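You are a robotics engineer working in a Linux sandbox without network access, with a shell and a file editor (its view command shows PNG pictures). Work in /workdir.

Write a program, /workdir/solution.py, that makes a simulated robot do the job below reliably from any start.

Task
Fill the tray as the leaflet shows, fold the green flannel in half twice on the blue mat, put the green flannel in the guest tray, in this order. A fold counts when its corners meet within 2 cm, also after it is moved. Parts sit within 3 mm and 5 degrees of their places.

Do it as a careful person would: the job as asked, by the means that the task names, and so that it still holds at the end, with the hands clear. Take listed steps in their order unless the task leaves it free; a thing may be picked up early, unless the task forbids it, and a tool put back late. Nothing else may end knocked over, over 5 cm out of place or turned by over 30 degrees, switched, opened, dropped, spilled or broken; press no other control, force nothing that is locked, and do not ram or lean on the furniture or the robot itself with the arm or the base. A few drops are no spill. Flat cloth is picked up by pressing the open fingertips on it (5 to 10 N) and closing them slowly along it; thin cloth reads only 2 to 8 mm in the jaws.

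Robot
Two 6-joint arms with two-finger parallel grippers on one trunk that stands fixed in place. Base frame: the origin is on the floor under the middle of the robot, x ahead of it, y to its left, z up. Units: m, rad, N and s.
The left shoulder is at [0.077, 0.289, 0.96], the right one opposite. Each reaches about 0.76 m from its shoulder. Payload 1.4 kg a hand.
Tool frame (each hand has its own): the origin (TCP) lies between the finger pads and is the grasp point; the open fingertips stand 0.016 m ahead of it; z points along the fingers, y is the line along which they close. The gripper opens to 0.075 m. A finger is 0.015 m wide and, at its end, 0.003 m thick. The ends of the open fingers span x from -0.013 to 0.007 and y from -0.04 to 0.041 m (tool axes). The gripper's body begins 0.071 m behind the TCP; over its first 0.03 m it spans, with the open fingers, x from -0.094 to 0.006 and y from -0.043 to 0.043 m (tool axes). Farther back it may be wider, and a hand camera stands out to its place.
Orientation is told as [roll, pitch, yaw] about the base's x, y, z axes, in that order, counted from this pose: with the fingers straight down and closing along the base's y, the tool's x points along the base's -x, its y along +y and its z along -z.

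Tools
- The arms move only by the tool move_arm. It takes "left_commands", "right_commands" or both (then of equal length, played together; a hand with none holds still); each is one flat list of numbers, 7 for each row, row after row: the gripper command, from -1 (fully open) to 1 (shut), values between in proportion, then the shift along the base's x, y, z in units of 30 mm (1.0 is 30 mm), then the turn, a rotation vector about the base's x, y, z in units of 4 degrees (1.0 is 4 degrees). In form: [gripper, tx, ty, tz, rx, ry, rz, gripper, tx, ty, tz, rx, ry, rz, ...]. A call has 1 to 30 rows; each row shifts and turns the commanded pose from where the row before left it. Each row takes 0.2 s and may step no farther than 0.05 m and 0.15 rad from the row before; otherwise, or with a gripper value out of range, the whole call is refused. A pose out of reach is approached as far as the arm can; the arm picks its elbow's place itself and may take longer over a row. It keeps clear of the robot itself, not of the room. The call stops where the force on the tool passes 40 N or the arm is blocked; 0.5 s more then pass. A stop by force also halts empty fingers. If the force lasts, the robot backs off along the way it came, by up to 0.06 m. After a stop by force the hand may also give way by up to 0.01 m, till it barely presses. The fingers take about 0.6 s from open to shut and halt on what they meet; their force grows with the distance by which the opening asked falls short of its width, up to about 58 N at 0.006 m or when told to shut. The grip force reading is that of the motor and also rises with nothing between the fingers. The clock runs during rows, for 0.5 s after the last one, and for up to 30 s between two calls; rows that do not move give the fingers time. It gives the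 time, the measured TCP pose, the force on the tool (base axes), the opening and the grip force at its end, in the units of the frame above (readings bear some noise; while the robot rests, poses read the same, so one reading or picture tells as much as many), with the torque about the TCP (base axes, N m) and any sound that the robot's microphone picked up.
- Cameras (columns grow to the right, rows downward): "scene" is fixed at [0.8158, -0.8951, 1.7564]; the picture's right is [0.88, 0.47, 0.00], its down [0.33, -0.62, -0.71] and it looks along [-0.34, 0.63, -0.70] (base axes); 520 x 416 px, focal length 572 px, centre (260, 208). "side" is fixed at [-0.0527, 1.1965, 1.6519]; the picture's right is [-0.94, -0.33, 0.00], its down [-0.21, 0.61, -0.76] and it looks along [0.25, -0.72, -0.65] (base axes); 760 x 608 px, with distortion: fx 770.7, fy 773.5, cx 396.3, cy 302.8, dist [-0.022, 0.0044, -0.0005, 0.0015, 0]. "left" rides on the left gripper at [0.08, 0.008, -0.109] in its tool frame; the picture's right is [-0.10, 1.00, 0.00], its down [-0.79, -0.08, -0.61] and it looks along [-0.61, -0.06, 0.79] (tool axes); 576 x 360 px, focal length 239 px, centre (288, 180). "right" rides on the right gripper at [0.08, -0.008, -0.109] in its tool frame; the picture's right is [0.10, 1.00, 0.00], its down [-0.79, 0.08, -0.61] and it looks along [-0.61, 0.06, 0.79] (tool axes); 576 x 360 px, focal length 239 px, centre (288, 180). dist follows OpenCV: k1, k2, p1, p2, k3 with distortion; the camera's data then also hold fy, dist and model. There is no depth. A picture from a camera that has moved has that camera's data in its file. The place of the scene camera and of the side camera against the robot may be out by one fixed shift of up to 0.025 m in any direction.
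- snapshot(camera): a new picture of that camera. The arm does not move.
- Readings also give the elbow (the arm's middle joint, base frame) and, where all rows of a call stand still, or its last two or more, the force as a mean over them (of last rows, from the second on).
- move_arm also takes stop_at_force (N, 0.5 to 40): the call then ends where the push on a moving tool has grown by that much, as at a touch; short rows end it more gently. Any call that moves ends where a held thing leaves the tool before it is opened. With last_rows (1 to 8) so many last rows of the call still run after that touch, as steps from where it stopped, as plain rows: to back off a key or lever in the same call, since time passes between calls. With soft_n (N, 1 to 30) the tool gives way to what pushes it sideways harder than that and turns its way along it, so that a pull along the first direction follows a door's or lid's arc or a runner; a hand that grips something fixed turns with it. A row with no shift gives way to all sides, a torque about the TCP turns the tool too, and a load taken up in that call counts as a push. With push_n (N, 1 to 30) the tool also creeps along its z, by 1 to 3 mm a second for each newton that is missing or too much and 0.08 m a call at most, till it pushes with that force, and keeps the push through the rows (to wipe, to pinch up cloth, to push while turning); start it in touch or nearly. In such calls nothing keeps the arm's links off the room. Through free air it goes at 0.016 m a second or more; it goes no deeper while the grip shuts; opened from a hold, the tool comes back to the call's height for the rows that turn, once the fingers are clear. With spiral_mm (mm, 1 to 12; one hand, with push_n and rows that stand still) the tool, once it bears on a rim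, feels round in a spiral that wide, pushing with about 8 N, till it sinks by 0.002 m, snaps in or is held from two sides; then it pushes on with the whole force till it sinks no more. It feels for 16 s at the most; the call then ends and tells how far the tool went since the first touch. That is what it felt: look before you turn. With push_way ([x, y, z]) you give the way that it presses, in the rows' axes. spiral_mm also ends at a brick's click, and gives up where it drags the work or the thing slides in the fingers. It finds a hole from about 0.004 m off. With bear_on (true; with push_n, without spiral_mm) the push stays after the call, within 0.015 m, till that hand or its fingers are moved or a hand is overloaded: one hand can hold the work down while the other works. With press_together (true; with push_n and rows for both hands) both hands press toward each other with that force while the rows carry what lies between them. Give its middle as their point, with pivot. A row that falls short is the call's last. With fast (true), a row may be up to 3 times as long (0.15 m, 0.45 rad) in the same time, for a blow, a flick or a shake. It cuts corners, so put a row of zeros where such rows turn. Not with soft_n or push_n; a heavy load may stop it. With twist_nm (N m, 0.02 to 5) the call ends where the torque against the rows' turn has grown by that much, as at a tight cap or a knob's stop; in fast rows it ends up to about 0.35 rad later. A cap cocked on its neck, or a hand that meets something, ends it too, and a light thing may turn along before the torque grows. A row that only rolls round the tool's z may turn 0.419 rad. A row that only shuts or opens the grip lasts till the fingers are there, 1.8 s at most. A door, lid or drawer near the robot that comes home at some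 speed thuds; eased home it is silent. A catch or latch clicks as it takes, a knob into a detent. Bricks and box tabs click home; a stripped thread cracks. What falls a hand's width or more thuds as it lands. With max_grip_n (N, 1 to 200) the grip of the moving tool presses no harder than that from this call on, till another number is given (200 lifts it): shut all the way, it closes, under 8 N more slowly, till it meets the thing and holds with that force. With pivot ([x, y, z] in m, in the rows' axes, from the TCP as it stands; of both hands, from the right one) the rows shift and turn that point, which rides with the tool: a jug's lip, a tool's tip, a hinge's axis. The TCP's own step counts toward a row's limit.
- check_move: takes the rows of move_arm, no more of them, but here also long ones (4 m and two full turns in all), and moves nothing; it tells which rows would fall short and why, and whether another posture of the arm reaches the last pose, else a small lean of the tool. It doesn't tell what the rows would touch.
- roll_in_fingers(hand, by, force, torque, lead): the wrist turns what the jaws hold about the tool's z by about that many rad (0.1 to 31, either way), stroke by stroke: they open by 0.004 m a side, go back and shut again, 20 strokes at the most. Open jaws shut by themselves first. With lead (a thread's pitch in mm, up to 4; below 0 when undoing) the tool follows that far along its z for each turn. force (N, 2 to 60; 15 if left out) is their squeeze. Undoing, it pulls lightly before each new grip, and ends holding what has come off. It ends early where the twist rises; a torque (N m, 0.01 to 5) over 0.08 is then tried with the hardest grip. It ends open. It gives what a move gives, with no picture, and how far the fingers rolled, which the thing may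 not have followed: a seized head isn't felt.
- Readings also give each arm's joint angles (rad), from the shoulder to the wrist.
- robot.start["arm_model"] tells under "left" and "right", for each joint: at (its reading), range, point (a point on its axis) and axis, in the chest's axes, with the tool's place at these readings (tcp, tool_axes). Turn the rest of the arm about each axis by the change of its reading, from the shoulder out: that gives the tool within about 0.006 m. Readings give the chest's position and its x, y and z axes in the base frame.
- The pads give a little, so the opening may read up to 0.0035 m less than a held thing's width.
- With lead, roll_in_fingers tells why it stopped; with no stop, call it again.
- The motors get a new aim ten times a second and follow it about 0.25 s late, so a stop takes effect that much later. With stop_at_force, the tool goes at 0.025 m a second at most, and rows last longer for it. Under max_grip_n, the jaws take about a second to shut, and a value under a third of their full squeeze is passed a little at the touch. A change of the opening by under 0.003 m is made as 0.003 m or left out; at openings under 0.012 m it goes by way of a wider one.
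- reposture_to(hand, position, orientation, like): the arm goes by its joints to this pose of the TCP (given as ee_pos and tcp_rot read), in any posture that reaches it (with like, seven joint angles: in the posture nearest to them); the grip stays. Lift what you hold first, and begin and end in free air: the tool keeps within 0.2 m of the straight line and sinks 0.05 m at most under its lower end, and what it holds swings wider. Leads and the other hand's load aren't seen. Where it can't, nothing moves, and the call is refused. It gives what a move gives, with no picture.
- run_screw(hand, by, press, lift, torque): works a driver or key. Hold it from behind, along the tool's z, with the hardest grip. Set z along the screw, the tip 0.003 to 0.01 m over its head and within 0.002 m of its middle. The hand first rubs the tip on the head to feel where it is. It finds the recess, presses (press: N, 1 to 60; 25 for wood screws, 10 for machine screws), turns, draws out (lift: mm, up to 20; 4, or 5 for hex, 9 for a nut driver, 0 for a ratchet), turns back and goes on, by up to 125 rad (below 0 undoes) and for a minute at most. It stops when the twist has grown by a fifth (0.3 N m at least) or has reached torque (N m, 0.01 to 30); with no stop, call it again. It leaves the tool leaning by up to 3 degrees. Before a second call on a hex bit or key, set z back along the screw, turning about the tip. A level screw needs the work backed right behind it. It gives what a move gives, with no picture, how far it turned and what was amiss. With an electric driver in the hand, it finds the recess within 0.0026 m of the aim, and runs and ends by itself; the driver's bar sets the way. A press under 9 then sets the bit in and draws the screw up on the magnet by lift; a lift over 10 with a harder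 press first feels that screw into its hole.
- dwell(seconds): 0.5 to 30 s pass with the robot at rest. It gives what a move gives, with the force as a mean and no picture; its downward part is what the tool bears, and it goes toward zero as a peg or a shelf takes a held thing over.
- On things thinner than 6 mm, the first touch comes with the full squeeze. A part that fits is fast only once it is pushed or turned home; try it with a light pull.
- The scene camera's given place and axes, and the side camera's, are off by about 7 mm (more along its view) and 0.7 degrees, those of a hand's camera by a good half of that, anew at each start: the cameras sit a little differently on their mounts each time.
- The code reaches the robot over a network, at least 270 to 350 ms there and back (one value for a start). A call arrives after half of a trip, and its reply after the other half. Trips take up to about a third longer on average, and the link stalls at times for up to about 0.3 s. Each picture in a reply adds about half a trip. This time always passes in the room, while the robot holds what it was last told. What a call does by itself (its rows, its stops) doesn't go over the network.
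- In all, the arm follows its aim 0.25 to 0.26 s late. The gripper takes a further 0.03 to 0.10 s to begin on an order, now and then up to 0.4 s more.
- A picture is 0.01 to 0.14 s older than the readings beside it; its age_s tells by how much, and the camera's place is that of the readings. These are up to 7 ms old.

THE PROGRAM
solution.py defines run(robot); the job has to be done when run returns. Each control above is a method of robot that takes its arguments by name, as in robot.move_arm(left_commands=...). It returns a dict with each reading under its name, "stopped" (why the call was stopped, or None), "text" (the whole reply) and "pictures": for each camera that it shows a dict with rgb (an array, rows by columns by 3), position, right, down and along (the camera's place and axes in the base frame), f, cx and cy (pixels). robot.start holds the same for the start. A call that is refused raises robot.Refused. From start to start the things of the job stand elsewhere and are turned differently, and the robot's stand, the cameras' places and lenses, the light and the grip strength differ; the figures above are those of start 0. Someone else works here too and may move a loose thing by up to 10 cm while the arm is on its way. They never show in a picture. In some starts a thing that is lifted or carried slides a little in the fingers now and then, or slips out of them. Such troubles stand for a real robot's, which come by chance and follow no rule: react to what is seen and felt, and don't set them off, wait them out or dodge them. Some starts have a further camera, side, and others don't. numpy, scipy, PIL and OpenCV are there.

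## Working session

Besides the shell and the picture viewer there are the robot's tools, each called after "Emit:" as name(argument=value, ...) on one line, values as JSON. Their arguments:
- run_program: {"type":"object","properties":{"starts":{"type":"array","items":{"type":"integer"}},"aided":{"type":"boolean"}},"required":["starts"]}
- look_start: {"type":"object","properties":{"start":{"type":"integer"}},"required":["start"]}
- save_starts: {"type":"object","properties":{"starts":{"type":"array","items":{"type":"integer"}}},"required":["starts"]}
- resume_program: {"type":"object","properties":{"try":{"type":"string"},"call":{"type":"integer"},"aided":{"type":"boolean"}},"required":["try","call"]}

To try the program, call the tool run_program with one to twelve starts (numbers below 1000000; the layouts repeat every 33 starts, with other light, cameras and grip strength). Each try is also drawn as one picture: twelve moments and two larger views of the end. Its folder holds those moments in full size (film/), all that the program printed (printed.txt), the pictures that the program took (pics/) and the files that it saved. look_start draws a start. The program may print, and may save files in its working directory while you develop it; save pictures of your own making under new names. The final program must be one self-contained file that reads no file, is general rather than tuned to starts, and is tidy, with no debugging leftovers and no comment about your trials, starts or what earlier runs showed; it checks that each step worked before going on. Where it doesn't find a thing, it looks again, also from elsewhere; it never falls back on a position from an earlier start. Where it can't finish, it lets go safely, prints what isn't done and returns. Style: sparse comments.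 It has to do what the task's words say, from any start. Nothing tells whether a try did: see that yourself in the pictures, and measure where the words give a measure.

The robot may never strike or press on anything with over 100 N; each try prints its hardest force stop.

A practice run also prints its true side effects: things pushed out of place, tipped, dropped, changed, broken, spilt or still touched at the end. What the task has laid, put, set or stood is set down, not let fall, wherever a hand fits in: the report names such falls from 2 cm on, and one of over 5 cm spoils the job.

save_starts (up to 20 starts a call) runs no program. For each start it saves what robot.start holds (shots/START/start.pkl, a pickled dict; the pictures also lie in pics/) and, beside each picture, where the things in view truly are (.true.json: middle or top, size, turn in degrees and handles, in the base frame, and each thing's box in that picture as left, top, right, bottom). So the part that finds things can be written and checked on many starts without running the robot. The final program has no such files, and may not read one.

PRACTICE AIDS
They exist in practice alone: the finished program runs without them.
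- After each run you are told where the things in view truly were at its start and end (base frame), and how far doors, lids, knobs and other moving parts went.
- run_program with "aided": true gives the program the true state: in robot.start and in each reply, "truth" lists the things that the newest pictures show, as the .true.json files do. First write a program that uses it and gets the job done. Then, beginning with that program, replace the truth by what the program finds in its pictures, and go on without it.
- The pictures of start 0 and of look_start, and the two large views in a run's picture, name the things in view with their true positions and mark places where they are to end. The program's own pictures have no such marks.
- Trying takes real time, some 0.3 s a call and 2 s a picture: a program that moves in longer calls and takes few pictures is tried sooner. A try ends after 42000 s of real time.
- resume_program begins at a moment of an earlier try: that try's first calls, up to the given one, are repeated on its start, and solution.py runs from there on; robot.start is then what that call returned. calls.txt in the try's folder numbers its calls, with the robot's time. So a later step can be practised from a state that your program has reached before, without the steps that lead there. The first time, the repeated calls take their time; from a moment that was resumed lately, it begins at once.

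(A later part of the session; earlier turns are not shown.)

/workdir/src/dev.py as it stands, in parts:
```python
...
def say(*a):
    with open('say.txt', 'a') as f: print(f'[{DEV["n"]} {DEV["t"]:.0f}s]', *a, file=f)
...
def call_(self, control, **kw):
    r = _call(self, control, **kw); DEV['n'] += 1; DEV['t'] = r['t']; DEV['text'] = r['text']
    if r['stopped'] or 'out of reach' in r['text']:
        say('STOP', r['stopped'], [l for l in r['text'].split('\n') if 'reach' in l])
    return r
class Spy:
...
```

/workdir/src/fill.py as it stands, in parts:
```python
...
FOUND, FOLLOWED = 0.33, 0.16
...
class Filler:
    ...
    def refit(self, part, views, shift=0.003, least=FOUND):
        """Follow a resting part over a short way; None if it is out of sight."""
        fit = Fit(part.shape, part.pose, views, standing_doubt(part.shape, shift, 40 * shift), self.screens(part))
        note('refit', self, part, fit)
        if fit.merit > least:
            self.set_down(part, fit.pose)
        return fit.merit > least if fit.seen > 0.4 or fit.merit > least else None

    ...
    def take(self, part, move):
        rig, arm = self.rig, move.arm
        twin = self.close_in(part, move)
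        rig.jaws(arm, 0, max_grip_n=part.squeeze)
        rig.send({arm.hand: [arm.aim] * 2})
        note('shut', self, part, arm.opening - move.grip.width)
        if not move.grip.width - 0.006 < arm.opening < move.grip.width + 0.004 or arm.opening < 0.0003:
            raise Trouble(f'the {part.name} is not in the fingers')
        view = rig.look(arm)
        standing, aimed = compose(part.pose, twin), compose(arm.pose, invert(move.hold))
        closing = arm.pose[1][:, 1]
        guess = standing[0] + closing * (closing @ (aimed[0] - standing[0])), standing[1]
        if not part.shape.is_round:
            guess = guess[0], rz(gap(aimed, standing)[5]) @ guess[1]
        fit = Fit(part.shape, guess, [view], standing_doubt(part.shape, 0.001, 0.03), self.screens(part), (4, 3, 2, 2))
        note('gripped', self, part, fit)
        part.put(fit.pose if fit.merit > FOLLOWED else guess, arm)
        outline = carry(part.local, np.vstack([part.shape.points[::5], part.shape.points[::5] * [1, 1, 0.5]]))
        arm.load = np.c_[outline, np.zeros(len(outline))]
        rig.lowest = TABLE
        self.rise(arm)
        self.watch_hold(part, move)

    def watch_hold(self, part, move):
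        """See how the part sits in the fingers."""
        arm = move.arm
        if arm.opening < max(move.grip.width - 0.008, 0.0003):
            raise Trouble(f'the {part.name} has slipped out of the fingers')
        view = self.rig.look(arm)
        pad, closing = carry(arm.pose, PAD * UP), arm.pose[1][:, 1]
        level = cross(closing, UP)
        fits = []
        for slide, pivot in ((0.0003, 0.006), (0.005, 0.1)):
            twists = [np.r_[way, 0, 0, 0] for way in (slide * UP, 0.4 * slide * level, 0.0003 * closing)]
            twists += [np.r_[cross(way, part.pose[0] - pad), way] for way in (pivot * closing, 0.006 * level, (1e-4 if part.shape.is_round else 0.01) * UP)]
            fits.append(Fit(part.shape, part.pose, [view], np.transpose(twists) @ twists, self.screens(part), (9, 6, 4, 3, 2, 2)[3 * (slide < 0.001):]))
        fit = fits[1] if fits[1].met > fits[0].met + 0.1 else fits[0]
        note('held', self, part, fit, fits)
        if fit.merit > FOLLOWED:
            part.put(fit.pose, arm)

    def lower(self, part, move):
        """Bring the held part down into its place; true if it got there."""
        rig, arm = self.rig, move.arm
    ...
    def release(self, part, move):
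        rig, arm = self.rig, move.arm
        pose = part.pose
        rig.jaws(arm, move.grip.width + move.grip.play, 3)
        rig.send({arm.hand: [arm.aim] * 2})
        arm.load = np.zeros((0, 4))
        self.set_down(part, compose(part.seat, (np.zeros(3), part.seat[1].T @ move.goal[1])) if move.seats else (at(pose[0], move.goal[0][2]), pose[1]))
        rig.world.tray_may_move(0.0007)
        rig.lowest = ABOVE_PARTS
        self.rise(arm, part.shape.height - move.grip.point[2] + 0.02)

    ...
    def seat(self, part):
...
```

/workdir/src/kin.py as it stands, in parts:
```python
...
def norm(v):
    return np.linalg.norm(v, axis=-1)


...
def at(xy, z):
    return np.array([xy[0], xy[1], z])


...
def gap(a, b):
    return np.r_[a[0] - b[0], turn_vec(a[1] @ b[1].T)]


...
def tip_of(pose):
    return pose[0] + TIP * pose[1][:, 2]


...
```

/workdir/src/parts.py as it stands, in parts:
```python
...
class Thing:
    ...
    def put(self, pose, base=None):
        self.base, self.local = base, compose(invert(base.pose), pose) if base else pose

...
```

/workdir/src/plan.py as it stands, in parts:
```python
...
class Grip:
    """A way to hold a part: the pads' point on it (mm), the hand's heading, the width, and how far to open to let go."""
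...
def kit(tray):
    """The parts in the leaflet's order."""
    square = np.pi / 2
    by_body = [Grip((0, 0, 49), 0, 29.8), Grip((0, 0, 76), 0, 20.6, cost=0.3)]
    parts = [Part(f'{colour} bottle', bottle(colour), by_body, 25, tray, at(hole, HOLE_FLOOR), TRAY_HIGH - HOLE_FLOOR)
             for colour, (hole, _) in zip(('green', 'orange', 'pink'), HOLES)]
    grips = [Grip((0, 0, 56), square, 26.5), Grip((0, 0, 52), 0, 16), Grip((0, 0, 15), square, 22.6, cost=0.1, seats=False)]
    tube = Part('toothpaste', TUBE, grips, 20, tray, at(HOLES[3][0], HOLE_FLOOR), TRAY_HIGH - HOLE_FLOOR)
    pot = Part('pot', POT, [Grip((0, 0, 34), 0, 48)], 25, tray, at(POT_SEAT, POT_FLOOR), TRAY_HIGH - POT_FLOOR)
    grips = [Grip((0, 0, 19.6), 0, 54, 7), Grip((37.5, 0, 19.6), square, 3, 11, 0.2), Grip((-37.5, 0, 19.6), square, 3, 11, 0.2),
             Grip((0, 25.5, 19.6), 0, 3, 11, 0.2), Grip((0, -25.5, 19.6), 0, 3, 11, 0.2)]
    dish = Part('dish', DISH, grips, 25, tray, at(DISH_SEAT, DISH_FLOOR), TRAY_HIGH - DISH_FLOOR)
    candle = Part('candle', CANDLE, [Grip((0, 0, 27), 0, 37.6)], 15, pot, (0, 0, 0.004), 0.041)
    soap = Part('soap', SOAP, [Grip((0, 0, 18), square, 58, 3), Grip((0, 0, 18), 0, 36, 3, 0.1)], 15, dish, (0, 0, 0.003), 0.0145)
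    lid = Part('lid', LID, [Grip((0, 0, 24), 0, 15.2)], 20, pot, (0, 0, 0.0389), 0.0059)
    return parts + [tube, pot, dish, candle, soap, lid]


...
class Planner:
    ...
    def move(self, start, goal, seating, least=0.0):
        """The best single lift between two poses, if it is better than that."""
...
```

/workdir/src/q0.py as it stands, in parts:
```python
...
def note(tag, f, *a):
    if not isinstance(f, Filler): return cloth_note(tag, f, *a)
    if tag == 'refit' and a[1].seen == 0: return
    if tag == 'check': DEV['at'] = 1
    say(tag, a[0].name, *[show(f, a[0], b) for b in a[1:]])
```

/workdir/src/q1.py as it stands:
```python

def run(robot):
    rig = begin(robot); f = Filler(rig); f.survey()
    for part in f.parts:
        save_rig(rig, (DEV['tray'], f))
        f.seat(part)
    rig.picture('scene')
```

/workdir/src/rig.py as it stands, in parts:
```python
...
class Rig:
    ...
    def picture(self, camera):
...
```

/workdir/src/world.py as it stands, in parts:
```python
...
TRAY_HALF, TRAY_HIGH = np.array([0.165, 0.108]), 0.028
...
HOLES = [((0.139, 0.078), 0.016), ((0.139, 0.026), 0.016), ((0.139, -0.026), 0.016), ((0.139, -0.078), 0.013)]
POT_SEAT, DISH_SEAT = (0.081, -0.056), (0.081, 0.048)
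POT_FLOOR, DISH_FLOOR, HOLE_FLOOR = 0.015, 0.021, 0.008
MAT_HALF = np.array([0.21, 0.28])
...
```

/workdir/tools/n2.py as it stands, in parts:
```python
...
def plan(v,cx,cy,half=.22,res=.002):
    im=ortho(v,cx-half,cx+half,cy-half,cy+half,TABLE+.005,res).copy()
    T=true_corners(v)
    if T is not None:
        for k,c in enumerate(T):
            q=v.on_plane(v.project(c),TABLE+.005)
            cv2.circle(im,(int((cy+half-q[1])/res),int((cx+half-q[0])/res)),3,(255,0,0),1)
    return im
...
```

```bash
cd /workdir && python3 - <<'EOF'
p='/workdir/src/world.py'; s=open(p).read()
s=s.replace("POT_FLOOR, DISH_FLOOR, HOLE_FLOOR = 0.015, 0.021, 0.008","POT_FLOOR, DISH_FLOOR, HOLE_FLOOR, TUBE_FLOOR = 0.0147, 0.0205, 0.008, 0.012")
open(p,'w').write(s)
p='/workdir/src/plan.py'; s=open(p).read()
s=s.replace("at(HOLES[3][0], HOLE_FLOOR), TRAY_HIGH - HOLE_FLOOR)","at(HOLES[3][0], TUBE_FLOOR), TRAY_HIGH - TUBE_FLOOR)")
s=s.replace("pot, (0, 0, 0.004), 0.041)","pot, (0, 0, 0.005), 0.04)").replace("dish, (0, 0, 0.003), 0.0145)","dish, (0, 0, 0.0045), 0.013)")
s=s.replace("Grip((0, 0, 56), square, 26.5)","Grip((0, 0, 56), square, 24.5)")
open(p,'w').write(s)
p='/workdir/src/fill.py'; s=open(p).read()
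s=s.replace('''        if fit.merit > FOLLOWED:
            part.put(fit.pose, arm)
''','''        if fit.merit > FOLLOWED:
            part.put(fit.pose, arm)
        if part.host in self.parts and norm(part.pose[0] - part.seat[0]) < 0.08:
            self.refit(part.host, [view], 0.0007)
''')
s=s.replace('''        pose = part.pose
        rig.jaws''','''        self.watch_hold(part, move)
        note('letting go', self, part, gap(part.pose, move.goal))
        pose = part.pose
        rig.jaws''')
open(p,'w').write(s)
p='/workdir/src/dev.py'; s=open(p).read()
s=s.replace("""        say('STOP', r['stopped'], [l for l in r['text'].split('\\n') if 'reach' in l])""","""        say('STOP', r['stopped'], [l for l in r['text'].split('\\n') if 'reach' in l or 'sound' in l or 'heard' in l], {h: tip_of(a.pose).round(3) for h, a in self.arms.items() if a.grip > .9})""")
open(p,'w').write(s)
p='/workdir/src/q1.py'; s=open(p).read()
s=s.replace("    rig.picture('scene')","    rig.picture('scene')")
open(p,'w').write(s)
EOF
sed -i 's/for attempt in range(4):\n            move/XX/' src/fill.py; ./mk.sh setup parts plan fill z0 q0 q1 dev
```

```text
1866 solution.py
```

Emit:
run_program(starts=[1,2,3,4,7,9,13,20,24,27,31,38], aided=true)

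```text
start 1: the program ran to its end; ended at 616 s after 397 calls; force stops 0; side effects: none; picture: runs/029_start1/film.png
truly, at the start (base frame, m): green mini bottle middle [0.536, -0.273, 0.781], turned -89.0 degrees; orange mini bottle middle [0.63, -0.428, 0.781], turned -82.0 degrees; pink mini bottle middle [0.675, -0.314, 0.781], turned 114.0 degrees; mini toothpaste middle [0.674, -0.256, 0.782], turned -103.0 degrees; teal dish middle [0.369, -0.289, 0.749], turned 71.0 degrees; lilac soap middle [0.467, -0.291, 0.751], turned -112.0 degrees; china pot middle [0.523, -0.386, 0.762], turned 83.0 degrees; red votive candle middle [0.706, -0.375, 0.754], turned -124.0 degrees; bamboo lid middle [0.424, -0.379, 0.753], turned 77.0 degrees; green flannel middle [0.526, 0.249, 0.764], its own corners [[0.609, 0.267, 0.748], [0.528, 0.223, 0.743], [0.589, 0.216, 0.75], [0.437, 0.372, 0.743]], 21% lying open; blue mat top [0.53, 0.325, 0.74], turned 90.0 degrees; guest tray top [0.448, -0.1, 0.748], turned -90.0 degrees; guest tray middle [0.505, -0.1, 0.754], turned -90.0 degrees
truly, at the end (base frame, m): green mini bottle middle [0.643, -0.022, 0.789], turned -59.0 degrees; orange mini bottle middle [0.643, -0.074, 0.789], turned -67.0 degrees; pink mini bottle middle [0.645, -0.125, 0.789], turned 100.0 degrees; mini toothpaste middle [0.643, -0.177, 0.794], turned -86.0 degrees; teal dish middle [0.585, -0.053, 0.769], turned 89.0 degrees; lilac soap middle [0.587, -0.054, 0.776], turned -91.0 degrees; china pot middle [0.586, -0.155, 0.776], turned 119.0 degrees; red votive candle middle [0.586, -0.157, 0.773], turned -99.0 degrees; bamboo lid middle [0.585, -0.156, 0.806], turned 107.0 degrees; green flannel middle [0.526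, 0.249, 0.764], its own corners [[0.609, 0.267, 0.748], [0.528, 0.223, 0.743], [0.589, 0.216, 0.75], [0.437, 0.372, 0.743]], 21% lying open; guest tray top [0.448, -0.1, 0.748], turned -90.0 degrees; folded pink t-shirt middle [0.496, 0.711, 0.79], turned -90.0 degrees; folded cream t-shirt middle [0.499, 0.704, 0.77], turned -89.0 degrees; folded blue t-shirt middle [0.503, 0.708, 0.75], turned -91.0 degrees; blue bath cup middle [0.375, 0.865, 0.756], turned 90.0 degrees

start 2: the program ran to its end; ended at 600 s after 373 calls; force stops 0; side effects: none; picture: runs/029_start2/film.png
truly, at the start (base frame, m): green mini bottle middle [0.484, -0.312, 0.781], turned 25.0 degrees; orange mini bottle middle [0.557, -0.269, 0.781], turned 180.0 degrees; pink mini bottle middle [0.586, -0.36, 0.781], turned -149.0 degrees; mini toothpaste middle [0.378, -0.36, 0.782], turned -60.0 degrees; teal dish middle [0.289, -0.229, 0.749], turned -91.0 degrees; lilac soap middle [0.36, -0.208, 0.751], turned -96.0 degrees; china pot middle [0.312, -0.322, 0.762], turned 76.0 degrees; red votive candle middle [0.61, -0.131, 0.754], turned -76.0 degrees; bamboo lid middle [0.473, -0.238, 0.753], turned 68.0 degrees; green flannel middle [0.465, 0.23, 0.764], its own corners [[0.541, 0.268, 0.754], [0.481, 0.2, 0.744], [0.532, 0.205, 0.761], [0.343, 0.319, 0.743]], 23% lying open; blue mat top [0.43, 0.375, 0.74], turned 90.0 degrees; guest tray top [0.348, -0.05, 0.748], turned -90.0 degrees; guest tray middle [0.405, -0.05, 0.754], turned -90.0 degrees
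truly, at the end (base frame, m): green mini bottle middle [0.543, 0.029, 0.789], turned 55.0 degrees; orange mini bottle middle [0.544, -0.024, 0.789], turned -166.0 degrees; pink mini bottle middle [0.545, -0.075, 0.789], turned -149.0 degrees; mini toothpaste middle [0.543, -0.129, 0.794], turned -88.0 degrees; teal dish middle [0.484, -0.003, 0.769], turned -90.0 degrees; lilac soap middle [0.484, -0.002, 0.776], turned -91.0 degrees; china pot middle [0.485, -0.105, 0.776], turned 91.0 degrees; red votive candle middle [0.484, -0.105, 0.773], turned -62.0 degrees; bamboo lid middle [0.484, -0.105, 0.806], turned 82.0 degrees; green flannel middle [0.465, 0.23, 0.764], its own corners [[0.541, 0.268, 0.754], [0.481, 0.2, 0.744], [0.532, 0.205, 0.761], [0.343, 0.319, 0.743]], 23% lying open; blue mat top [0.43, 0.375, 0.74], turned 90.0 degrees; guest tray top [0.348, -0.05, 0.748], turned -90.0 degrees; folded pink t-shirt middle [0.396, 0.761, 0.79], turned -90.0 degrees; folded cream t-shirt middle [0.399, 0.754, 0.77], turned -89.0 degrees; folded blue t-shirt middle [0.403, 0.758, 0.75], turned -91.0 degrees; blue bath cup middle [0.275, 0.915, 0.756], turned 90.0 degrees

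start 3: the program ran to its end; ended at 632 s after 390 calls; force stops 0; side effects: none; picture: runs/029_start3/film.png
truly, at the start (base frame, m): green mini bottle middle [0.484, -0.226, 0.781], turned -106.0 degrees; orange mini bottle middle [0.643, -0.179, 0.781], turned -116.0 degrees; pink mini bottle middle [0.521, -0.284, 0.781], turned 127.0 degrees; mini toothpaste middle [0.503, -0.145, 0.782], turned 132.0 degrees; teal dish middle [0.284, -0.184, 0.749], turned 84.0 degrees; lilac soap middle [0.408, -0.198, 0.751], turned 70.0 degrees; china pot middle [0.403, -0.285, 0.762], turned 55.0 degrees; red votive candle middle [0.594, -0.28, 0.754], turned -142.0 degrees; bamboo lid middle [0.311, -0.315, 0.753], turned 77.0 degrees; green flannel middle [0.446, 0.345, 0.764], its own corners [[0.556, 0.386, 0.745], [0.446, 0.31, 0.744], [0.504, 0.294, 0.744], [0.371, 0.486, 0.749]], 23% lying open; blue mat top [0.48, 0.425, 0.74], turned 90.0 degrees; guest tray top [0.398, 0.0, 0.748], turned -90.0 degrees; guest tray middle [0.455, 0.0, 0.754], turned -90.0 degrees
truly, at the end (base frame, m): green mini bottle middle [0.593, 0.077, 0.789], turned -91.0 degrees; orange mini bottle middle [0.593, 0.026, 0.789], turned -86.0 degrees; pink mini bottle middle [0.595, -0.025, 0.789], turned 172.0 degrees; mini toothpaste middle [0.593, -0.077, 0.794], turned 90.0 degrees; teal dish middle [0.537, 0.05, 0.769], turned 90.0 degrees; lilac soap middle [0.534, 0.05, 0.776], turned 89.0 degrees; china pot middle [0.536, -0.055, 0.776], turned 71.0 degrees; red votive candle middle [0.534, -0.055, 0.773], turned -125.0 degrees; bamboo lid middle [0.535, -0.055, 0.806], turned 136.0 degrees; green flannel middle [0.446, 0.345, 0.764], its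 own corners [[0.556, 0.386, 0.745], [0.446, 0.31, 0.744], [0.504, 0.294, 0.744], [0.371, 0.486, 0.749]], 23% lying open; blue mat top [0.48, 0.425, 0.74], turned 90.0 degrees; guest tray top [0.398, 0.0, 0.748], turned -90.0 degrees; folded pink t-shirt middle [0.446, 0.811, 0.79], turned -90.0 degrees; folded cream t-shirt middle [0.449, 0.804, 0.77], turned -89.0 degrees; folded blue t-shirt middle [0.453, 0.808, 0.75], turned -91.0 degrees

start 4: the program ran to its end; ended at 662 s after 403 calls; force stops 0; side effects: none; picture: runs/029_start4/film.png
truly, at the start (base frame, m): green mini bottle middle [0.486, -0.259, 0.781], turned 156.0 degrees; orange mini bottle middle [0.667, -0.344, 0.781], turned 94.0 degrees; pink mini bottle middle [0.305, -0.247, 0.781], turned -176.0 degrees; mini toothpaste middle [0.657, -0.404, 0.782], turned -177.0 degrees; teal dish middle [0.395, -0.266, 0.749], turned 89.0 degrees; lilac soap middle [0.43, -0.352, 0.751], turned 29.0 degrees; china pot middle [0.601, -0.32, 0.762], turned 166.0 degrees; red votive candle middle [0.512, -0.409, 0.754], turned 168.0 degrees; bamboo lid middle [0.345, -0.372, 0.753], turned -112.0 degrees; green flannel middle [0.526, 0.157, 0.764], its own corners [[0.612, 0.175, 0.749], [0.527, 0.133, 0.743], [0.583, 0.119, 0.752], [0.439, 0.28, 0.743]], 21% lying open; blue mat top [0.48, 0.325, 0.74], turned 90.0 degrees; guest tray top [0.398, -0.1, 0.748], turned -90.0 degrees; guest tray middle [0.455, -0.1, 0.754], turned -90.0 degrees
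truly, at the end (base frame, m): green mini bottle middle [0.593, -0.023, 0.789], turned 172.0 degrees; orange mini bottle middle [0.594, -0.074, 0.789], turned 139.0 degrees; pink mini bottle middle [0.595, -0.125, 0.789], turned 155.0 degrees; mini toothpaste middle [0.593, -0.178, 0.794], turned 90.0 degrees; teal dish middle [0.535, -0.051, 0.769], turned 90.0 degrees; lilac soap middle [0.533, -0.051, 0.776], turned 90.0 degrees; china pot middle [0.535, -0.157, 0.776], turned -179.0 degrees; red votive candle middle [0.534, -0.156, 0.773], turned -174.0 degrees; bamboo lid middle [0.534, -0.157, 0.806], turned -82.0 degrees; green flannel middle [0.526, 0.157, 0.764], its own corners [[0.612, 0.175, 0.749], [0.527, 0.133, 0.743], [0.583, 0.119, 0.752], [0.439, 0.28, 0.743]], 21% lying open; blue mat top [0.48, 0.325, 0.74], turned 90.0 degrees; guest tray top [0.398, -0.1, 0.748], turned -90.0 degrees; folded pink t-shirt middle [0.446, 0.711, 0.79], turned -90.0 degrees; folded cream t-shirt middle [0.449, 0.704, 0.77], turned -89.0 degrees; folded blue t-shirt middle [0.453, 0.708, 0.75], turned -91.0 degrees; blue bath cup middle [0.325, 0.865, 0.756], turned 90.0 degrees

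start 7: the program ran to its end; ended at 770 s after 448 calls; force stops 0; side effects: none; picture: runs/029_start7/film.png
truly, at the start (base frame, m): green mini bottle middle [0.667, -0.256, 0.781], turned -39.0 degrees; orange mini bottle middle [0.58, -0.226, 0.781], turned 162.0 degrees; pink mini bottle middle [0.5, -0.281, 0.781], turned -25.0 degrees; mini toothpaste middle [0.609, -0.151, 0.782], turned -127.0 degrees; teal dish middle [0.317, -0.201, 0.749], turned -65.0 degrees; lilac soap middle [0.43, -0.175, 0.751], turned -160.0 degrees; china pot middle [0.425, -0.293, 0.762], turned 87.0 degrees; red votive candle middle [0.537, -0.146, 0.754], turned 8.0 degrees; bamboo lid middle [0.326, -0.327, 0.753], turned 17.0 degrees; green flannel middle [0.475, 0.352, 0.765], its own corners [[0.536, 0.399, 0.766], [0.483, 0.331, 0.743], [0.54, 0.358, 0.756], [0.369, 0.447, 0.743]], 23% lying open; blue mat top [0.48, 0.425, 0.74], turned 90.0 degrees; guest tray top [0.398, 0.0, 0.748], turned -90.0 degrees; guest tray middle [0.455, 0.0, 0.754], turned -90.0 degrees
truly, at the end (base frame, m): green mini bottle middle [0.593, 0.077, 0.789], turned 5.0 degrees; orange mini bottle middle [0.593, 0.025, 0.789], turned 176.0 degrees; pink mini bottle middle [0.595, -0.026, 0.789], turned 5.0 degrees; mini toothpaste middle [0.593, -0.077, 0.794], turned -88.0 degrees; teal dish middle [0.536, 0.05, 0.769], turned -90.0 degrees; lilac soap middle [0.537, 0.051, 0.776], turned -90.0 degrees; china pot middle [0.535, -0.056, 0.776], turned 101.0 degrees; red votive candle middle [0.534, -0.056, 0.773], turned -36.0 degrees; bamboo lid middle [0.536, -0.056, 0.806], turned 47.0 degrees; green flannel middle [0.475, 0.352, 0.765], its own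 corners [[0.536, 0.399, 0.766], [0.483, 0.331, 0.743], [0.54, 0.358, 0.756], [0.369, 0.447, 0.743]], 23% lying open; blue mat top [0.48, 0.425, 0.74], turned 90.0 degrees; guest tray top [0.398, 0.0, 0.748], turned -90.0 degrees; folded pink t-shirt middle [0.445, 0.811, 0.79], turned -90.0 degrees; folded cream t-shirt middle [0.449, 0.804, 0.77], turned -89.0 degrees; folded blue t-shirt middle [0.452, 0.808, 0.75], turned -91.0 degrees

start 9: the program ran to its end; ended at 603 s after 376 calls; force stops 0; side effects: none; picture: runs/029_start9/film.png
truly, at the start (base frame, m): green mini bottle middle [0.587, -0.152, 0.781], turned 86.0 degrees; orange mini bottle middle [0.507, -0.269, 0.781], turned -39.0 degrees; pink mini bottle middle [0.686, -0.29, 0.781], turned 153.0 degrees; mini toothpaste middle [0.521, -0.18, 0.782], turned -87.0 degrees; teal dish middle [0.597, -0.236, 0.749], turned 178.0 degrees; lilac soap middle [0.39, -0.162, 0.751], turned -15.0 degrees; china pot middle [0.37, -0.289, 0.762], turned -177.0 degrees; red votive candle middle [0.446, -0.256, 0.754], turned 76.0 degrees; bamboo lid middle [0.301, -0.207, 0.753], turned -108.0 degrees; green flannel middle [0.425, 0.26, 0.763], its own corners [[0.536, 0.303, 0.745], [0.425, 0.225, 0.743], [0.467, 0.199, 0.762], [0.366, 0.398, 0.743]], 24% lying open; blue mat top [0.43, 0.425, 0.74], turned 90.0 degrees; guest tray top [0.348, 0.0, 0.748], turned -90.0 degrees; guest tray middle [0.405, 0.0, 0.754], turned -90.0 degrees
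truly, at the end (base frame, m): green mini bottle middle [0.543, 0.077, 0.789], turned 116.0 degrees; orange mini bottle middle [0.544, 0.026, 0.789], turned 6.0 degrees; pink mini bottle middle [0.545, -0.025, 0.789], turned -161.0 degrees; mini toothpaste middle [0.543, -0.077, 0.794], turned -89.0 degrees; teal dish middle [0.485, 0.05, 0.769], turned -90.0 degrees; lilac soap middle [0.484, 0.05, 0.776], turned -91.0 degrees; china pot middle [0.485, -0.055, 0.776], turned -177.0 degrees; red votive candle middle [0.483, -0.054, 0.773], turned 74.0 degrees; bamboo lid middle [0.484, -0.055, 0.806], turned -108.0 degrees; green flannel middle [0.425, 0.26, 0.763], its own corners [[0.536, 0.303, 0.745], [0.425, 0.225, 0.743], [0.467, 0.199, 0.762], [0.366, 0.398, 0.743]], 24% lying open; blue mat top [0.43, 0.425, 0.74], turned 90.0 degrees; guest tray top [0.348, 0.0, 0.748], turned -90.0 degrees; folded pink t-shirt middle [0.396, 0.811, 0.79], turned -90.0 degrees; folded cream t-shirt middle [0.399, 0.804, 0.77], turned -89.0 degrees; folded blue t-shirt middle [0.403, 0.808, 0.75], turned -91.0 degrees

start 13: the program ran to its end; ended at 722 s after 438 calls; force stops 0; side effects: none; picture: runs/029_start13/film.png
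truly, at the start (base frame, m): green mini bottle middle [0.488, -0.256, 0.781], turned -69.0 degrees; orange mini bottle middle [0.558, -0.349, 0.781], turned 58.0 degrees; pink mini bottle middle [0.65, -0.319, 0.781], turned 6.0 degrees; mini toothpaste middle [0.643, -0.375, 0.782], turned 177.0 degrees; teal dish middle [0.397, -0.277, 0.749], turned -149.0 degrees; lilac soap middle [0.649, -0.258, 0.751], turned 170.0 degrees; china pot middle [0.472, -0.384, 0.762], turned -154.0 degrees; red votive candle middle [0.547, -0.27, 0.754], turned 103.0 degrees; bamboo lid middle [0.37, -0.378, 0.753], turned -172.0 degrees; green flannel middle [0.568, 0.205, 0.764], its own corners [[0.653, 0.219, 0.745], [0.57, 0.179, 0.743], [0.625, 0.158, 0.752], [0.48, 0.327, 0.743]], 22% lying open; blue mat top [0.53, 0.325, 0.74], turned 90.0 degrees; guest tray top [0.448, -0.1, 0.748], turned -90.0 degrees; guest tray middle [0.505, -0.1, 0.754], turned -90.0 degrees
truly, at the end (base frame, m): green mini bottle middle [0.643, -0.021, 0.789], turned -39.0 degrees; orange mini bottle middle [0.643, -0.074, 0.789], turned 74.0 degrees; pink mini bottle middle [0.643, -0.125, 0.789], turned 36.0 degrees; mini toothpaste middle [0.643, -0.178, 0.794], turned -91.0 degrees; teal dish middle [0.584, -0.051, 0.769], turned -90.0 degrees; lilac soap middle [0.583, -0.051, 0.776], turned 87.0 degrees; china pot middle [0.585, -0.155, 0.776], turned -125.0 degrees; red votive candle middle [0.585, -0.153, 0.773], turned 115.0 degrees; bamboo lid middle [0.584, -0.155, 0.806], turned -141.0 degrees; green flannel middle [0.568, 0.205, 0.764], its own corners [[0.653, 0.219, 0.745], [0.57, 0.179, 0.743], [0.625, 0.158, 0.752], [0.48, 0.327, 0.743]], 22% lying open; blue mat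 top [0.53, 0.325, 0.74], turned 90.0 degrees; guest tray top [0.448, -0.1, 0.748], turned -90.0 degrees; folded pink t-shirt middle [0.496, 0.711, 0.79], turned -90.0 degrees; folded cream t-shirt middle [0.499, 0.704, 0.77], turned -89.0 degrees; folded blue t-shirt middle [0.503, 0.708, 0.75], turned -91.0 degrees; blue bath cup middle [0.375, 0.865, 0.756], turned 90.0 degrees

start 20: the program ran to its end; ended at 723 s after 426 calls; force stops 0; side effects: none; picture: runs/029_start20/film.png
truly, at the start (base frame, m): green mini bottle middle [0.546, -0.232, 0.781], turned -146.0 degrees; orange mini bottle middle [0.448, -0.105, 0.781], turned 1.0 degrees; pink mini bottle middle [0.56, -0.054, 0.781], turned -34.0 degrees; mini toothpaste middle [0.45, -0.179, 0.782], turned 18.0 degrees; teal dish middle [0.219, -0.168, 0.749], turned -12.0 degrees; lilac soap middle [0.314, -0.117, 0.751], turned 69.0 degrees; china pot middle [0.316, -0.225, 0.762], turned -85.0 degrees; red votive candle middle [0.419, -0.247, 0.754], turned -17.0 degrees; bamboo lid middle [0.229, -0.279, 0.753], turned 143.0 degrees; green flannel middle [0.345, 0.362, 0.763], its own corners [[0.454, 0.399, 0.745], [0.342, 0.327, 0.743], [0.39, 0.302, 0.749], [0.285, 0.502, 0.743]], 24% lying open; blue mat top [0.38, 0.475, 0.74], turned 90.0 degrees; guest tray top [0.298, 0.05, 0.748], turned -90.0 degrees; guest tray middle [0.355, 0.05, 0.754], turned -90.0 degrees
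truly, at the end (base frame, m): green mini bottle middle [0.494, 0.129, 0.789], turned -101.0 degrees; orange mini bottle middle [0.495, 0.077, 0.789], turned 16.0 degrees; pink mini bottle middle [0.495, 0.025, 0.789], turned -4.0 degrees; mini toothpaste middle [0.494, -0.028, 0.794], turned 93.0 degrees; teal dish middle [0.437, 0.1, 0.769], turned 90.0 degrees; lilac soap middle [0.435, 0.101, 0.776], turned 90.0 degrees; china pot middle [0.435, -0.005, 0.776], turned -71.0 degrees; red votive candle middle [0.434, -0.005, 0.773], turned -32.0 degrees; bamboo lid middle [0.436, -0.005, 0.806], turned -172.0 degrees; green flannel middle [0.345, 0.362, 0.763], its own corners [[0.454, 0.399, 0.745], [0.342, 0.327, 0.743], [0.39, 0.302, 0.749], [0.285, 0.502, 0.743]], 24% lying open; blue mat top [0.38, 0.475, 0.74], turned 90.0 degrees; guest tray top [0.298, 0.05, 0.748], turned -90.0 degrees; folded pink t-shirt middle [0.345, 0.861, 0.79], turned -90.0 degrees; folded cream t-shirt middle [0.349, 0.854, 0.77], turned -89.0 degrees; folded blue t-shirt middle [0.352, 0.858, 0.75], turned -91.0 degrees

start 24: the program ran to its end; ended at 927 s after 571 calls; force stops 0; side effects: none; picture: runs/029_start24/film.png
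truly, at the start (base frame, m): green mini bottle middle [0.317, -0.366, 0.781], turned -18.0 degrees; orange mini bottle middle [0.724, -0.237, 0.781], turned -174.0 degrees; pink mini bottle middle [0.679, -0.355, 0.781], turned 17.0 degrees; mini toothpaste middle [0.648, -0.282, 0.782], turned -80.0 degrees; teal dish middle [0.351, -0.206, 0.749], turned -8.0 degrees; lilac soap middle [0.448, -0.254, 0.751], turned -58.0 degrees; china pot middle [0.476, -0.347, 0.762], turned 55.0 degrees; red votive candle middle [0.548, -0.242, 0.754], turned -113.0 degrees; bamboo lid middle [0.371, -0.286, 0.753], turned 93.0 degrees; green flannel middle [0.51, 0.26, 0.763], its own corners [[0.594, 0.293, 0.755], [0.521, 0.229, 0.743], [0.576, 0.223, 0.759], [0.397, 0.36, 0.743]], 23% lying open; blue mat top [0.53, 0.375, 0.74], turned 90.0 degrees; guest tray top [0.448, -0.05, 0.748], turned -90.0 degrees; guest tray middle [0.505, -0.05, 0.754], turned -90.0 degrees
truly, at the end (base frame, m): green mini bottle middle [0.643, 0.027, 0.789], turned 57.0 degrees; orange mini bottle middle [0.643, -0.025, 0.789], turned -143.0 degrees; pink mini bottle middle [0.643, -0.076, 0.789], turned 47.0 degrees; mini toothpaste middle [0.643, -0.127, 0.794], turned -85.0 degrees; teal dish middle [0.586, 0.0, 0.769], turned -90.0 degrees; lilac soap middle [0.587, 0.0, 0.776], turned -87.0 degrees; china pot middle [0.585, -0.105, 0.776], turned 70.0 degrees; red votive candle middle [0.585, -0.104, 0.773], turned -97.0 degrees; bamboo lid middle [0.585, -0.105, 0.806], turned 108.0 degrees; green flannel middle [0.51, 0.26, 0.763], its own corners [[0.594, 0.293, 0.755], [0.521, 0.229, 0.743], [0.576, 0.223, 0.759], [0.397, 0.36, 0.743]], 23% lying open; blue mat top [0.53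, 0.375, 0.74], turned 90.0 degrees; guest tray top [0.448, -0.05, 0.748], turned -90.0 degrees; folded pink t-shirt middle [0.496, 0.761, 0.79], turned -90.0 degrees; folded cream t-shirt middle [0.499, 0.754, 0.77], turned -89.0 degrees

start 27: the program ran to its end; ended at 653 s after 368 calls; force stops 0; side effects: none; picture: runs/029_start27/film.png
truly, at the start (base frame, m): green mini bottle middle [0.369, -0.141, 0.781], turned -86.0 degrees; orange mini bottle middle [0.456, -0.22, 0.781], turned -81.0 degrees; pink mini bottle middle [0.615, -0.047, 0.781], turned -59.0 degrees; mini toothpaste middle [0.502, -0.093, 0.782], turned 25.0 degrees; teal dish middle [0.268, -0.084, 0.749], turned -86.0 degrees; lilac soap middle [0.364, -0.084, 0.751], turned 11.0 degrees; china pot middle [0.363, -0.213, 0.762], turned -14.0 degrees; red votive candle middle [0.519, -0.161, 0.754], turned 90.0 degrees; bamboo lid middle [0.247, -0.189, 0.753], turned 98.0 degrees; green flannel middle [0.411, 0.392, 0.765], its own corners [[0.489, 0.431, 0.749], [0.426, 0.362, 0.744], [0.474, 0.364, 0.762], [0.29, 0.483, 0.744]], 22% lying open; blue mat top [0.43, 0.525, 0.74], turned 90.0 degrees; guest tray top [0.348, 0.1, 0.748], turned -90.0 degrees; guest tray middle [0.405, 0.1, 0.754], turned -90.0 degrees
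truly, at the end (base frame, m): green mini bottle middle [0.544, 0.179, 0.789], turned -41.0 degrees; orange mini bottle middle [0.543, 0.126, 0.789], turned -51.0 degrees; pink mini bottle middle [0.544, 0.075, 0.789], turned -59.0 degrees; mini toothpaste middle [0.545, 0.022, 0.794], turned 91.0 degrees; teal dish middle [0.486, 0.15, 0.769], turned -90.0 degrees; lilac soap middle [0.486, 0.151, 0.776], turned 90.0 degrees; china pot middle [0.486, 0.045, 0.776], turned -13.0 degrees; red votive candle middle [0.485, 0.046, 0.773], turned 90.0 degrees; bamboo lid middle [0.247, -0.189, 0.753], turned 98.0 degrees; green flannel middle [0.411, 0.392, 0.765], its own corners [[0.489, 0.431, 0.749], [0.426, 0.362, 0.744], [0.474, 0.364, 0.762], [0.29, 0.483, 0.744]], 22% lying open; blue mat top [0.43, 0.525, 0.74], turned 90.0 degrees; guest tray top [0.348, 0.1, 0.748], turned -90.0 degrees; folded pink t-shirt middle [0.396, 0.911, 0.79], turned -90.0 degrees; folded cream t-shirt middle [0.399, 0.904, 0.77], turned -89.0 degrees

start 31: the program ran to its end; ended at 775 s after 438 calls; force stops 0; side effects: guest lid on the floor; guest dish broken; guest lilac is still touched; picture: runs/029_start31/film.png
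truly, at the start (base frame, m): green mini bottle middle [0.588, -0.173, 0.781], turned -10.0 degrees; orange mini bottle middle [0.545, -0.077, 0.781], turned 97.0 degrees; pink mini bottle middle [0.664, -0.101, 0.781], turned 84.0 degrees; mini toothpaste middle [0.676, 0.07, 0.782], turned 18.0 degrees; teal dish middle [0.339, -0.072, 0.749], turned -15.0 degrees; lilac soap middle [0.489, -0.175, 0.751], turned 145.0 degrees; china pot middle [0.479, -0.091, 0.762], turned -15.0 degrees; red votive candle middle [0.599, -0.119, 0.754], turned -83.0 degrees; bamboo lid middle [0.319, -0.154, 0.753], turned -102.0 degrees; green flannel middle [0.427, 0.426, 0.763], its own corners [[0.511, 0.504, 0.744], [0.443, 0.394, 0.743], [0.493, 0.394, 0.751], [0.313, 0.527, 0.743]], 24% lying open; blue mat top [0.48, 0.525, 0.74], turned 90.0 degrees; guest tray top [0.398, 0.1, 0.748], turned -90.0 degrees; guest tray middle [0.455, 0.1, 0.754], turned -90.0 degrees
truly, at the end (base frame, m): green mini bottle middle [0.595, 0.177, 0.789], turned 35.0 degrees; orange mini bottle middle [0.593, 0.125, 0.789], turned 142.0 degrees; pink mini bottle middle [0.593, 0.074, 0.789], turned 113.0 degrees; mini toothpaste middle [0.676, 0.07, 0.782], turned 18.0 degrees; teal dish middle [-9.095, -0.897, -60.003], turned -24.0 degrees; lilac soap middle [0.24, 0.569, 0.98], turned -128.0 degrees; china pot middle [0.535, 0.045, 0.776], turned 0.0 degrees; red votive candle middle [0.534, 0.045, 0.773], turned -69.0 degrees; bamboo lid middle [0.295, 0.7, 0.013], turned -57.0 degrees; green flannel middle [0.427, 0.426, 0.763], its own corners [[0.511, 0.504, 0.744], [0.443, 0.394, 0.743], [0.493, 0.394, 0.751], [0.313, 0.527, 0.743]], 24% lying open; blue mat top [0.48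, 0.525, 0.74], turned 90.0 degrees; guest tray top [0.398, 0.1, 0.748], turned -90.0 degrees

start 38: the program ran to its end; ended at 703 s after 414 calls; force stops 0; side effects: none; picture: runs/029_start38/film.png
truly, at the start (base frame, m): green mini bottle middle [0.535, -0.168, 0.781], turned -31.0 degrees; orange mini bottle middle [0.682, -0.115, 0.781], turned -180.0 degrees; pink mini bottle middle [0.537, -0.244, 0.781], turned 114.0 degrees; mini toothpaste middle [0.612, -0.108, 0.782], turned 159.0 degrees; teal dish middle [0.383, -0.124, 0.749], turned 84.0 degrees; lilac soap middle [0.465, -0.142, 0.751], turned -88.0 degrees; china pot middle [0.461, -0.227, 0.762], turned -163.0 degrees; red votive candle middle [0.656, -0.213, 0.754], turned -156.0 degrees; bamboo lid middle [0.349, -0.223, 0.753], turned 81.0 degrees; green flannel middle [0.526, 0.393, 0.766], its own corners [[0.599, 0.494, 0.743], [0.539, 0.367, 0.743], [0.591, 0.388, 0.763], [0.417, 0.483, 0.743]], 26% lying open; blue mat top [0.53, 0.475, 0.74], turned 90.0 degrees; guest tray top [0.448, 0.05, 0.748], turned -90.0 degrees; guest tray middle [0.505, 0.05, 0.754], turned -90.0 degrees
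truly, at the end (base frame, m): green mini bottle middle [0.644, 0.128, 0.789], turned -3.0 degrees; orange mini bottle middle [0.643, 0.075, 0.789], turned 134.0 degrees; pink mini bottle middle [0.643, 0.025, 0.789], turned 144.0 degrees; mini toothpaste middle [0.643, -0.027, 0.794], turned 87.0 degrees; teal dish middle [0.587, 0.099, 0.769], turned 90.0 degrees; lilac soap middle [0.585, 0.099, 0.776], turned -89.0 degrees; china pot middle [0.587, -0.006, 0.776], turned -147.0 degrees; red votive candle middle [0.585, -0.007, 0.773], turned -158.0 degrees; bamboo lid middle [0.586, -0.006, 0.806], turned 111.0 degrees; green flannel middle [0.526, 0.393, 0.766], its own corners [[0.599, 0.494, 0.743], [0.539, 0.367, 0.743], [0.591, 0.388, 0.763], [0.417, 0.483, 0.743]], 26% lying open; blue mat top [0.53, 0.475, 0.74], turned 90.0 degrees; guest tray top [0.448, 0.05, 0.748], turned -90.0 degrees; folded pink t-shirt middle [0.495, 0.861, 0.79], turned -90.0 degrees
```

```bash
cd /workdir
for d in runs/029_*; do echo "== $d"; grep -h "trouble\|STOP\|Error\|lowered.*False\|None" $d/say.txt | cut -c1-190 | uniq -f2 | head -14; done
```

```text
== runs/029_start1
[340 531s] STOP None ["right hand out of reach, approached as far as the arm can: row 1 (row 1: the arm can't take that pose from this posture; short by 0.0 m and 0.07 rad)"] {}
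== runs/029_start13
== runs/029_start2
== runs/029_start20
[203 346s] STOP stopped in row 8 (right hand): the held thing left the tool; the commanded pose is now the measured one [] {'right': array([ 0.411, -0.123,  0.824])}
[203 346s] trouble pot the pot has slipped out of the fingers
[377 636s] plan lid None
[377 636s] trouble lid the lid cannot be taken
== runs/029_start24
[263 431s] trouble dish the right hand finds no place to look from
[345 561s] lowered dish False
[349 567s] trouble dish the right hand finds no place to look from
== runs/029_start27
[323 551s] plan lid None
[323 551s] trouble lid the lid cannot be taken
[334 575s] plan lid None
[334 575s] trouble lid the lid cannot be taken
[345 600s] plan lid None
[345 600s] trouble lid the lid cannot be taken
[356 626s] plan lid None
[356 626s] trouble lid the lid cannot be taken
== runs/029_start3
[272 441s] trouble candle the candle has been moved
== runs/029_start31
[181 307s] plan toothpaste None
[181 307s] trouble toothpaste the toothpaste cannot be taken
[192 329s] plan toothpaste None
[192 329s] trouble toothpaste the toothpaste cannot be taken
[203 352s] plan toothpaste None
[203 352s] trouble toothpaste the toothpaste cannot be taken
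[214 375s] plan toothpaste None
[214 375s] trouble toothpaste the toothpaste cannot be taken
[390 667s] trouble lid the lid is not in the fingers
[404 700s] plan lid None
[404 700s] trouble lid the lid cannot be taken
[415 724s] plan lid None
[415 724s] trouble lid the lid cannot be taken
[426 748s] plan lid None
== runs/029_start38
[295 505s] lowered dish False
== runs/029_start4
== runs/029_start7
[194 339s] trouble pot the pot has been moved
[276 479s] trouble dish the right hand finds no place to look from
== runs/029_start9
```

```bash
cd /workdir; sed -n '/plan dish/,$p' runs/029_start31/say.txt | grep -v "over \|close in" | cut -c1-140 | head -50; grep -h "found lid" runs/029_start{20,27}/say.txt | cut -c1-100
```

```text
[259 450s] plan dish left grip2 lean0.3 merit0.66 seat
[261 457s] refit dish m0.76 c0.94 s1.0 err(0,0,-1)-0
[261 457s] refit soap m0.88 c0.96 s1.0 err(1,-0,-0)-0
[261 457s] refit lid m0.81 c0.99 s1.0 err(0,-1,0)
[264 462s] refit dish m0.65 c0.94 s0.9 err(-0,1,-1)0
[267 465s] refit dish m0.62 c0.95 s0.9 err(1,1,-1)0
[274 477s] shut dish 0.4
[275 477s] gripped dish m0.60 c0.94 s0.8 err(2,0,-1)1
[277 479s] held dish m0.51 c0.95 s0.8 err(0,-1,-1)1 tilt2 [0.36 (0.2,0.1,-0.3|-0.0,-0.1,-0.2); 0.51 (-0.4,-2.0,-3.0|-1.2,0.1,-0.1)]
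[279 486s] held dish m0.45 c0.96 s0.8 err(2,-0,-2)0 tilt3 [0.45 (-0.1,0.1,-0.1|0.1,-0.0,-0.1); 0.49 (1.0,-0.0,-1.0|-0.1,-1.4,0.1)]
[283 491s] held dish m0.47 c0.96 s0.8 err(2,-1,-1)-0 tilt4 [0.47 (-0.1,0.1,-0.2|0.1,0.0,-0.2); 0.47 (0.1,0.0,-0.4|0.1,0.1,-0.1)]
[287 497s] in dish 4.5 (-0.1,1.2,0.2|0.1,0.1,0.0) 1.1
[288 498s] in dish 0.0 (0.4,-0.5,-0.7|0.1,0.2,0.1) 1.8
[289 500s] in dish 0.0 (-0.4,-0.1,-0.7|0.1,0.1,0.0) 2.3
[290 501s] in dish 0.0 (-0.4,-0.1,-0.6|0.1,0.1,0.0) 2.8
[290 501s] lowered dish True
[291 501s] held dish m0.57 c0.95 s0.6 err(2,-0,-2)-0 tilt3 [0.57 (0.0,0.2,-0.2|0.2,-0.0,0.0); 0.58 (0.4,0.1,-0.7|0.1,0.3,-0.1)]
[291 501s] letting go dish (0.6,1.5,0.5|0.1,-0.1,0.1)
[296 509s] check dish m0.84 c0.95 s0.8 err(-1,-0,0)0 at(80,49,20) (-1.6,0.8,-0.0|0.1,-0.2,0.2)
[297 514s] plan candle right grip0 lean0.6 merit0.90 seat
[299 518s] refit toothpaste m0.74 c0.98 s1.0 err(2,1,-0)3
[299 518s] refit candle m0.94 c0.96 s0.7 err(1,-0,-1)
[302 523s] refit candle m0.85 c0.96 s1.0 err(2,-1,-1)
[305 526s] refit candle m0.83 c0.96 s1.0 err(3,-2,-1)
[312 538s] shut candle -0.9
[313 538s] gripped candle m0.66 c0.96 s0.8 err(2,-0,-1)
[315 540s] held candle m0.60 c0.96 s0.8 err(3,-1,-0) tilt1 [0.60 (0.0,0.0,-0.0|0.0,-0.1,0.0); 0.66 (-1.3,-0.3,0.7|-0.3,1.1,-0.0)]
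[317 544s] held candle m0.65 c0.96 s0.8 err(2,1,-1) [0.65 (0.0,0.1,-0.0|0.1,-0.1,0.0); 0.65 (-0.0,0.0,0.1|0.2,-0.3,0.0)]
[317 544s] refit pot m0.88 c0.95 s0.8 err(0,-1,0)
[321 549s] held candle m0.56 c0.96 s0.8 err(1,-0,-0) [0.56 (0.0,-0.0,-0.1|0.0,-0.1,0.0); 0.64 (-0.9,-0.6,0.3|0.0,-0.1,0.0)]
[321 549s] refit pot m0.80 c0.95 s0.6 err(0,-1,0)
[326 557s] in candle 37.0 (0.7,0.8,-0.8|0.1,0.1,0.1) 0.6
[327 558s] in candle 31.0 (-1.1,-0.2,-3.7|-0.2,0.3,0.1) 4.3
[328 560s] in candle 23.0 (-1.3,-0.6,-0.9|-0.2,0.2,0.1) 5.1
[329 561s] in candle 23.0 (-1.1,0.4,1.9|-0.0,0.0,-0.1) 3.0
[329 561s] lowered candle True
[330 561s] held candle m0.69 c0.91 s0.5 err(1,1,-1) [0.69 (0.0,0.0,0.0|0.1,-0.1,0.0); 0.73 (0.5,0.3,-0.0|0.4,-0.7,0.0)]
[330 561s] refit pot m0.68 c0.80 s0.5 err(1,-1,0)
[330 561s] letting go candle (1.1,1.0,21.7|-0.0,-0.2,0.1)
[335 568s] check candle m0.83 c0.57 s0.3 err(1,1,-0) at(79,-55,20) (-0.1,1.4,0.1|-0.0,-0.0,-0.0)
[336 574s] plan soap left grip1 lean0.7 merit0.57 seat
[338 581s] refit soap m0.99 c0.92 s0.4 err(-1,-0,-0)0
[341 585s] refit soap m0.71 c0.96 s1.0 err(-0,0,-0)-0
[344 589s] refit soap m0.74 c0.96 s1.0 err(0,0,-0)-0
[351 600s] shut soap -0.3
[352 600s] gripped soap m0.25 c0.96 s0.7 err(1,1,-1)-1
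[354 602s] held soap m0.77 c0.96 s0.7 err(1,-0,1)-1 tilt1 [0.25 (0.0,-0.0,0.0|-0.0,-0.0,0.0); 0.77 (-0.3,0.2,2.1|1.3,1.9,0.0)]
[356 608s] held soap m0.90 c0.96 s0.7 err(0,-1,0)-1 tilt2 [0.44 (-0.0,-0.0,0.1|-0.1,0.0,0.1); 0.90 (-0.0,-0.3,-0.4|-2.0,0.0,0.1)]
[356 608s] refit dish m0.60 c0.91 s0.8 err(0,0,0)-1
[360 614s] held soap m0.82 c0.96 s0.7 err(1,-1,0)-1 tilt1 [0.82 (0.0,0.0,-0.1|0.1,0.0,-0.0); 0.85 (0.0,0.2,-0.1|0.5,0.0,0.0)]
[39 78s] found lid m0.36 c0.89 s3.1 err(206,265,28)
[217 377s] found lid m0.33 c0.82 s3.4 err(206,265,28)
[388 660s] found lid m0.80 c0.98 s1.1 err(0,-0,0)
[39 79s] found lid m0.32 c0.97 s4.3 err(237,226,28)
[334 575s] found lid m0.23 c0.98 s2.6 err(167,351,8)
[345 600s] found lid m0.22 c0.99 s2.5 err(173,352,8)
[356 626s] found lid m0.21 c0.99 s2.5 err(174,351,8)
[367 651s] found lid m0.19 c0.98 s2.6 err(170,351,8)
```

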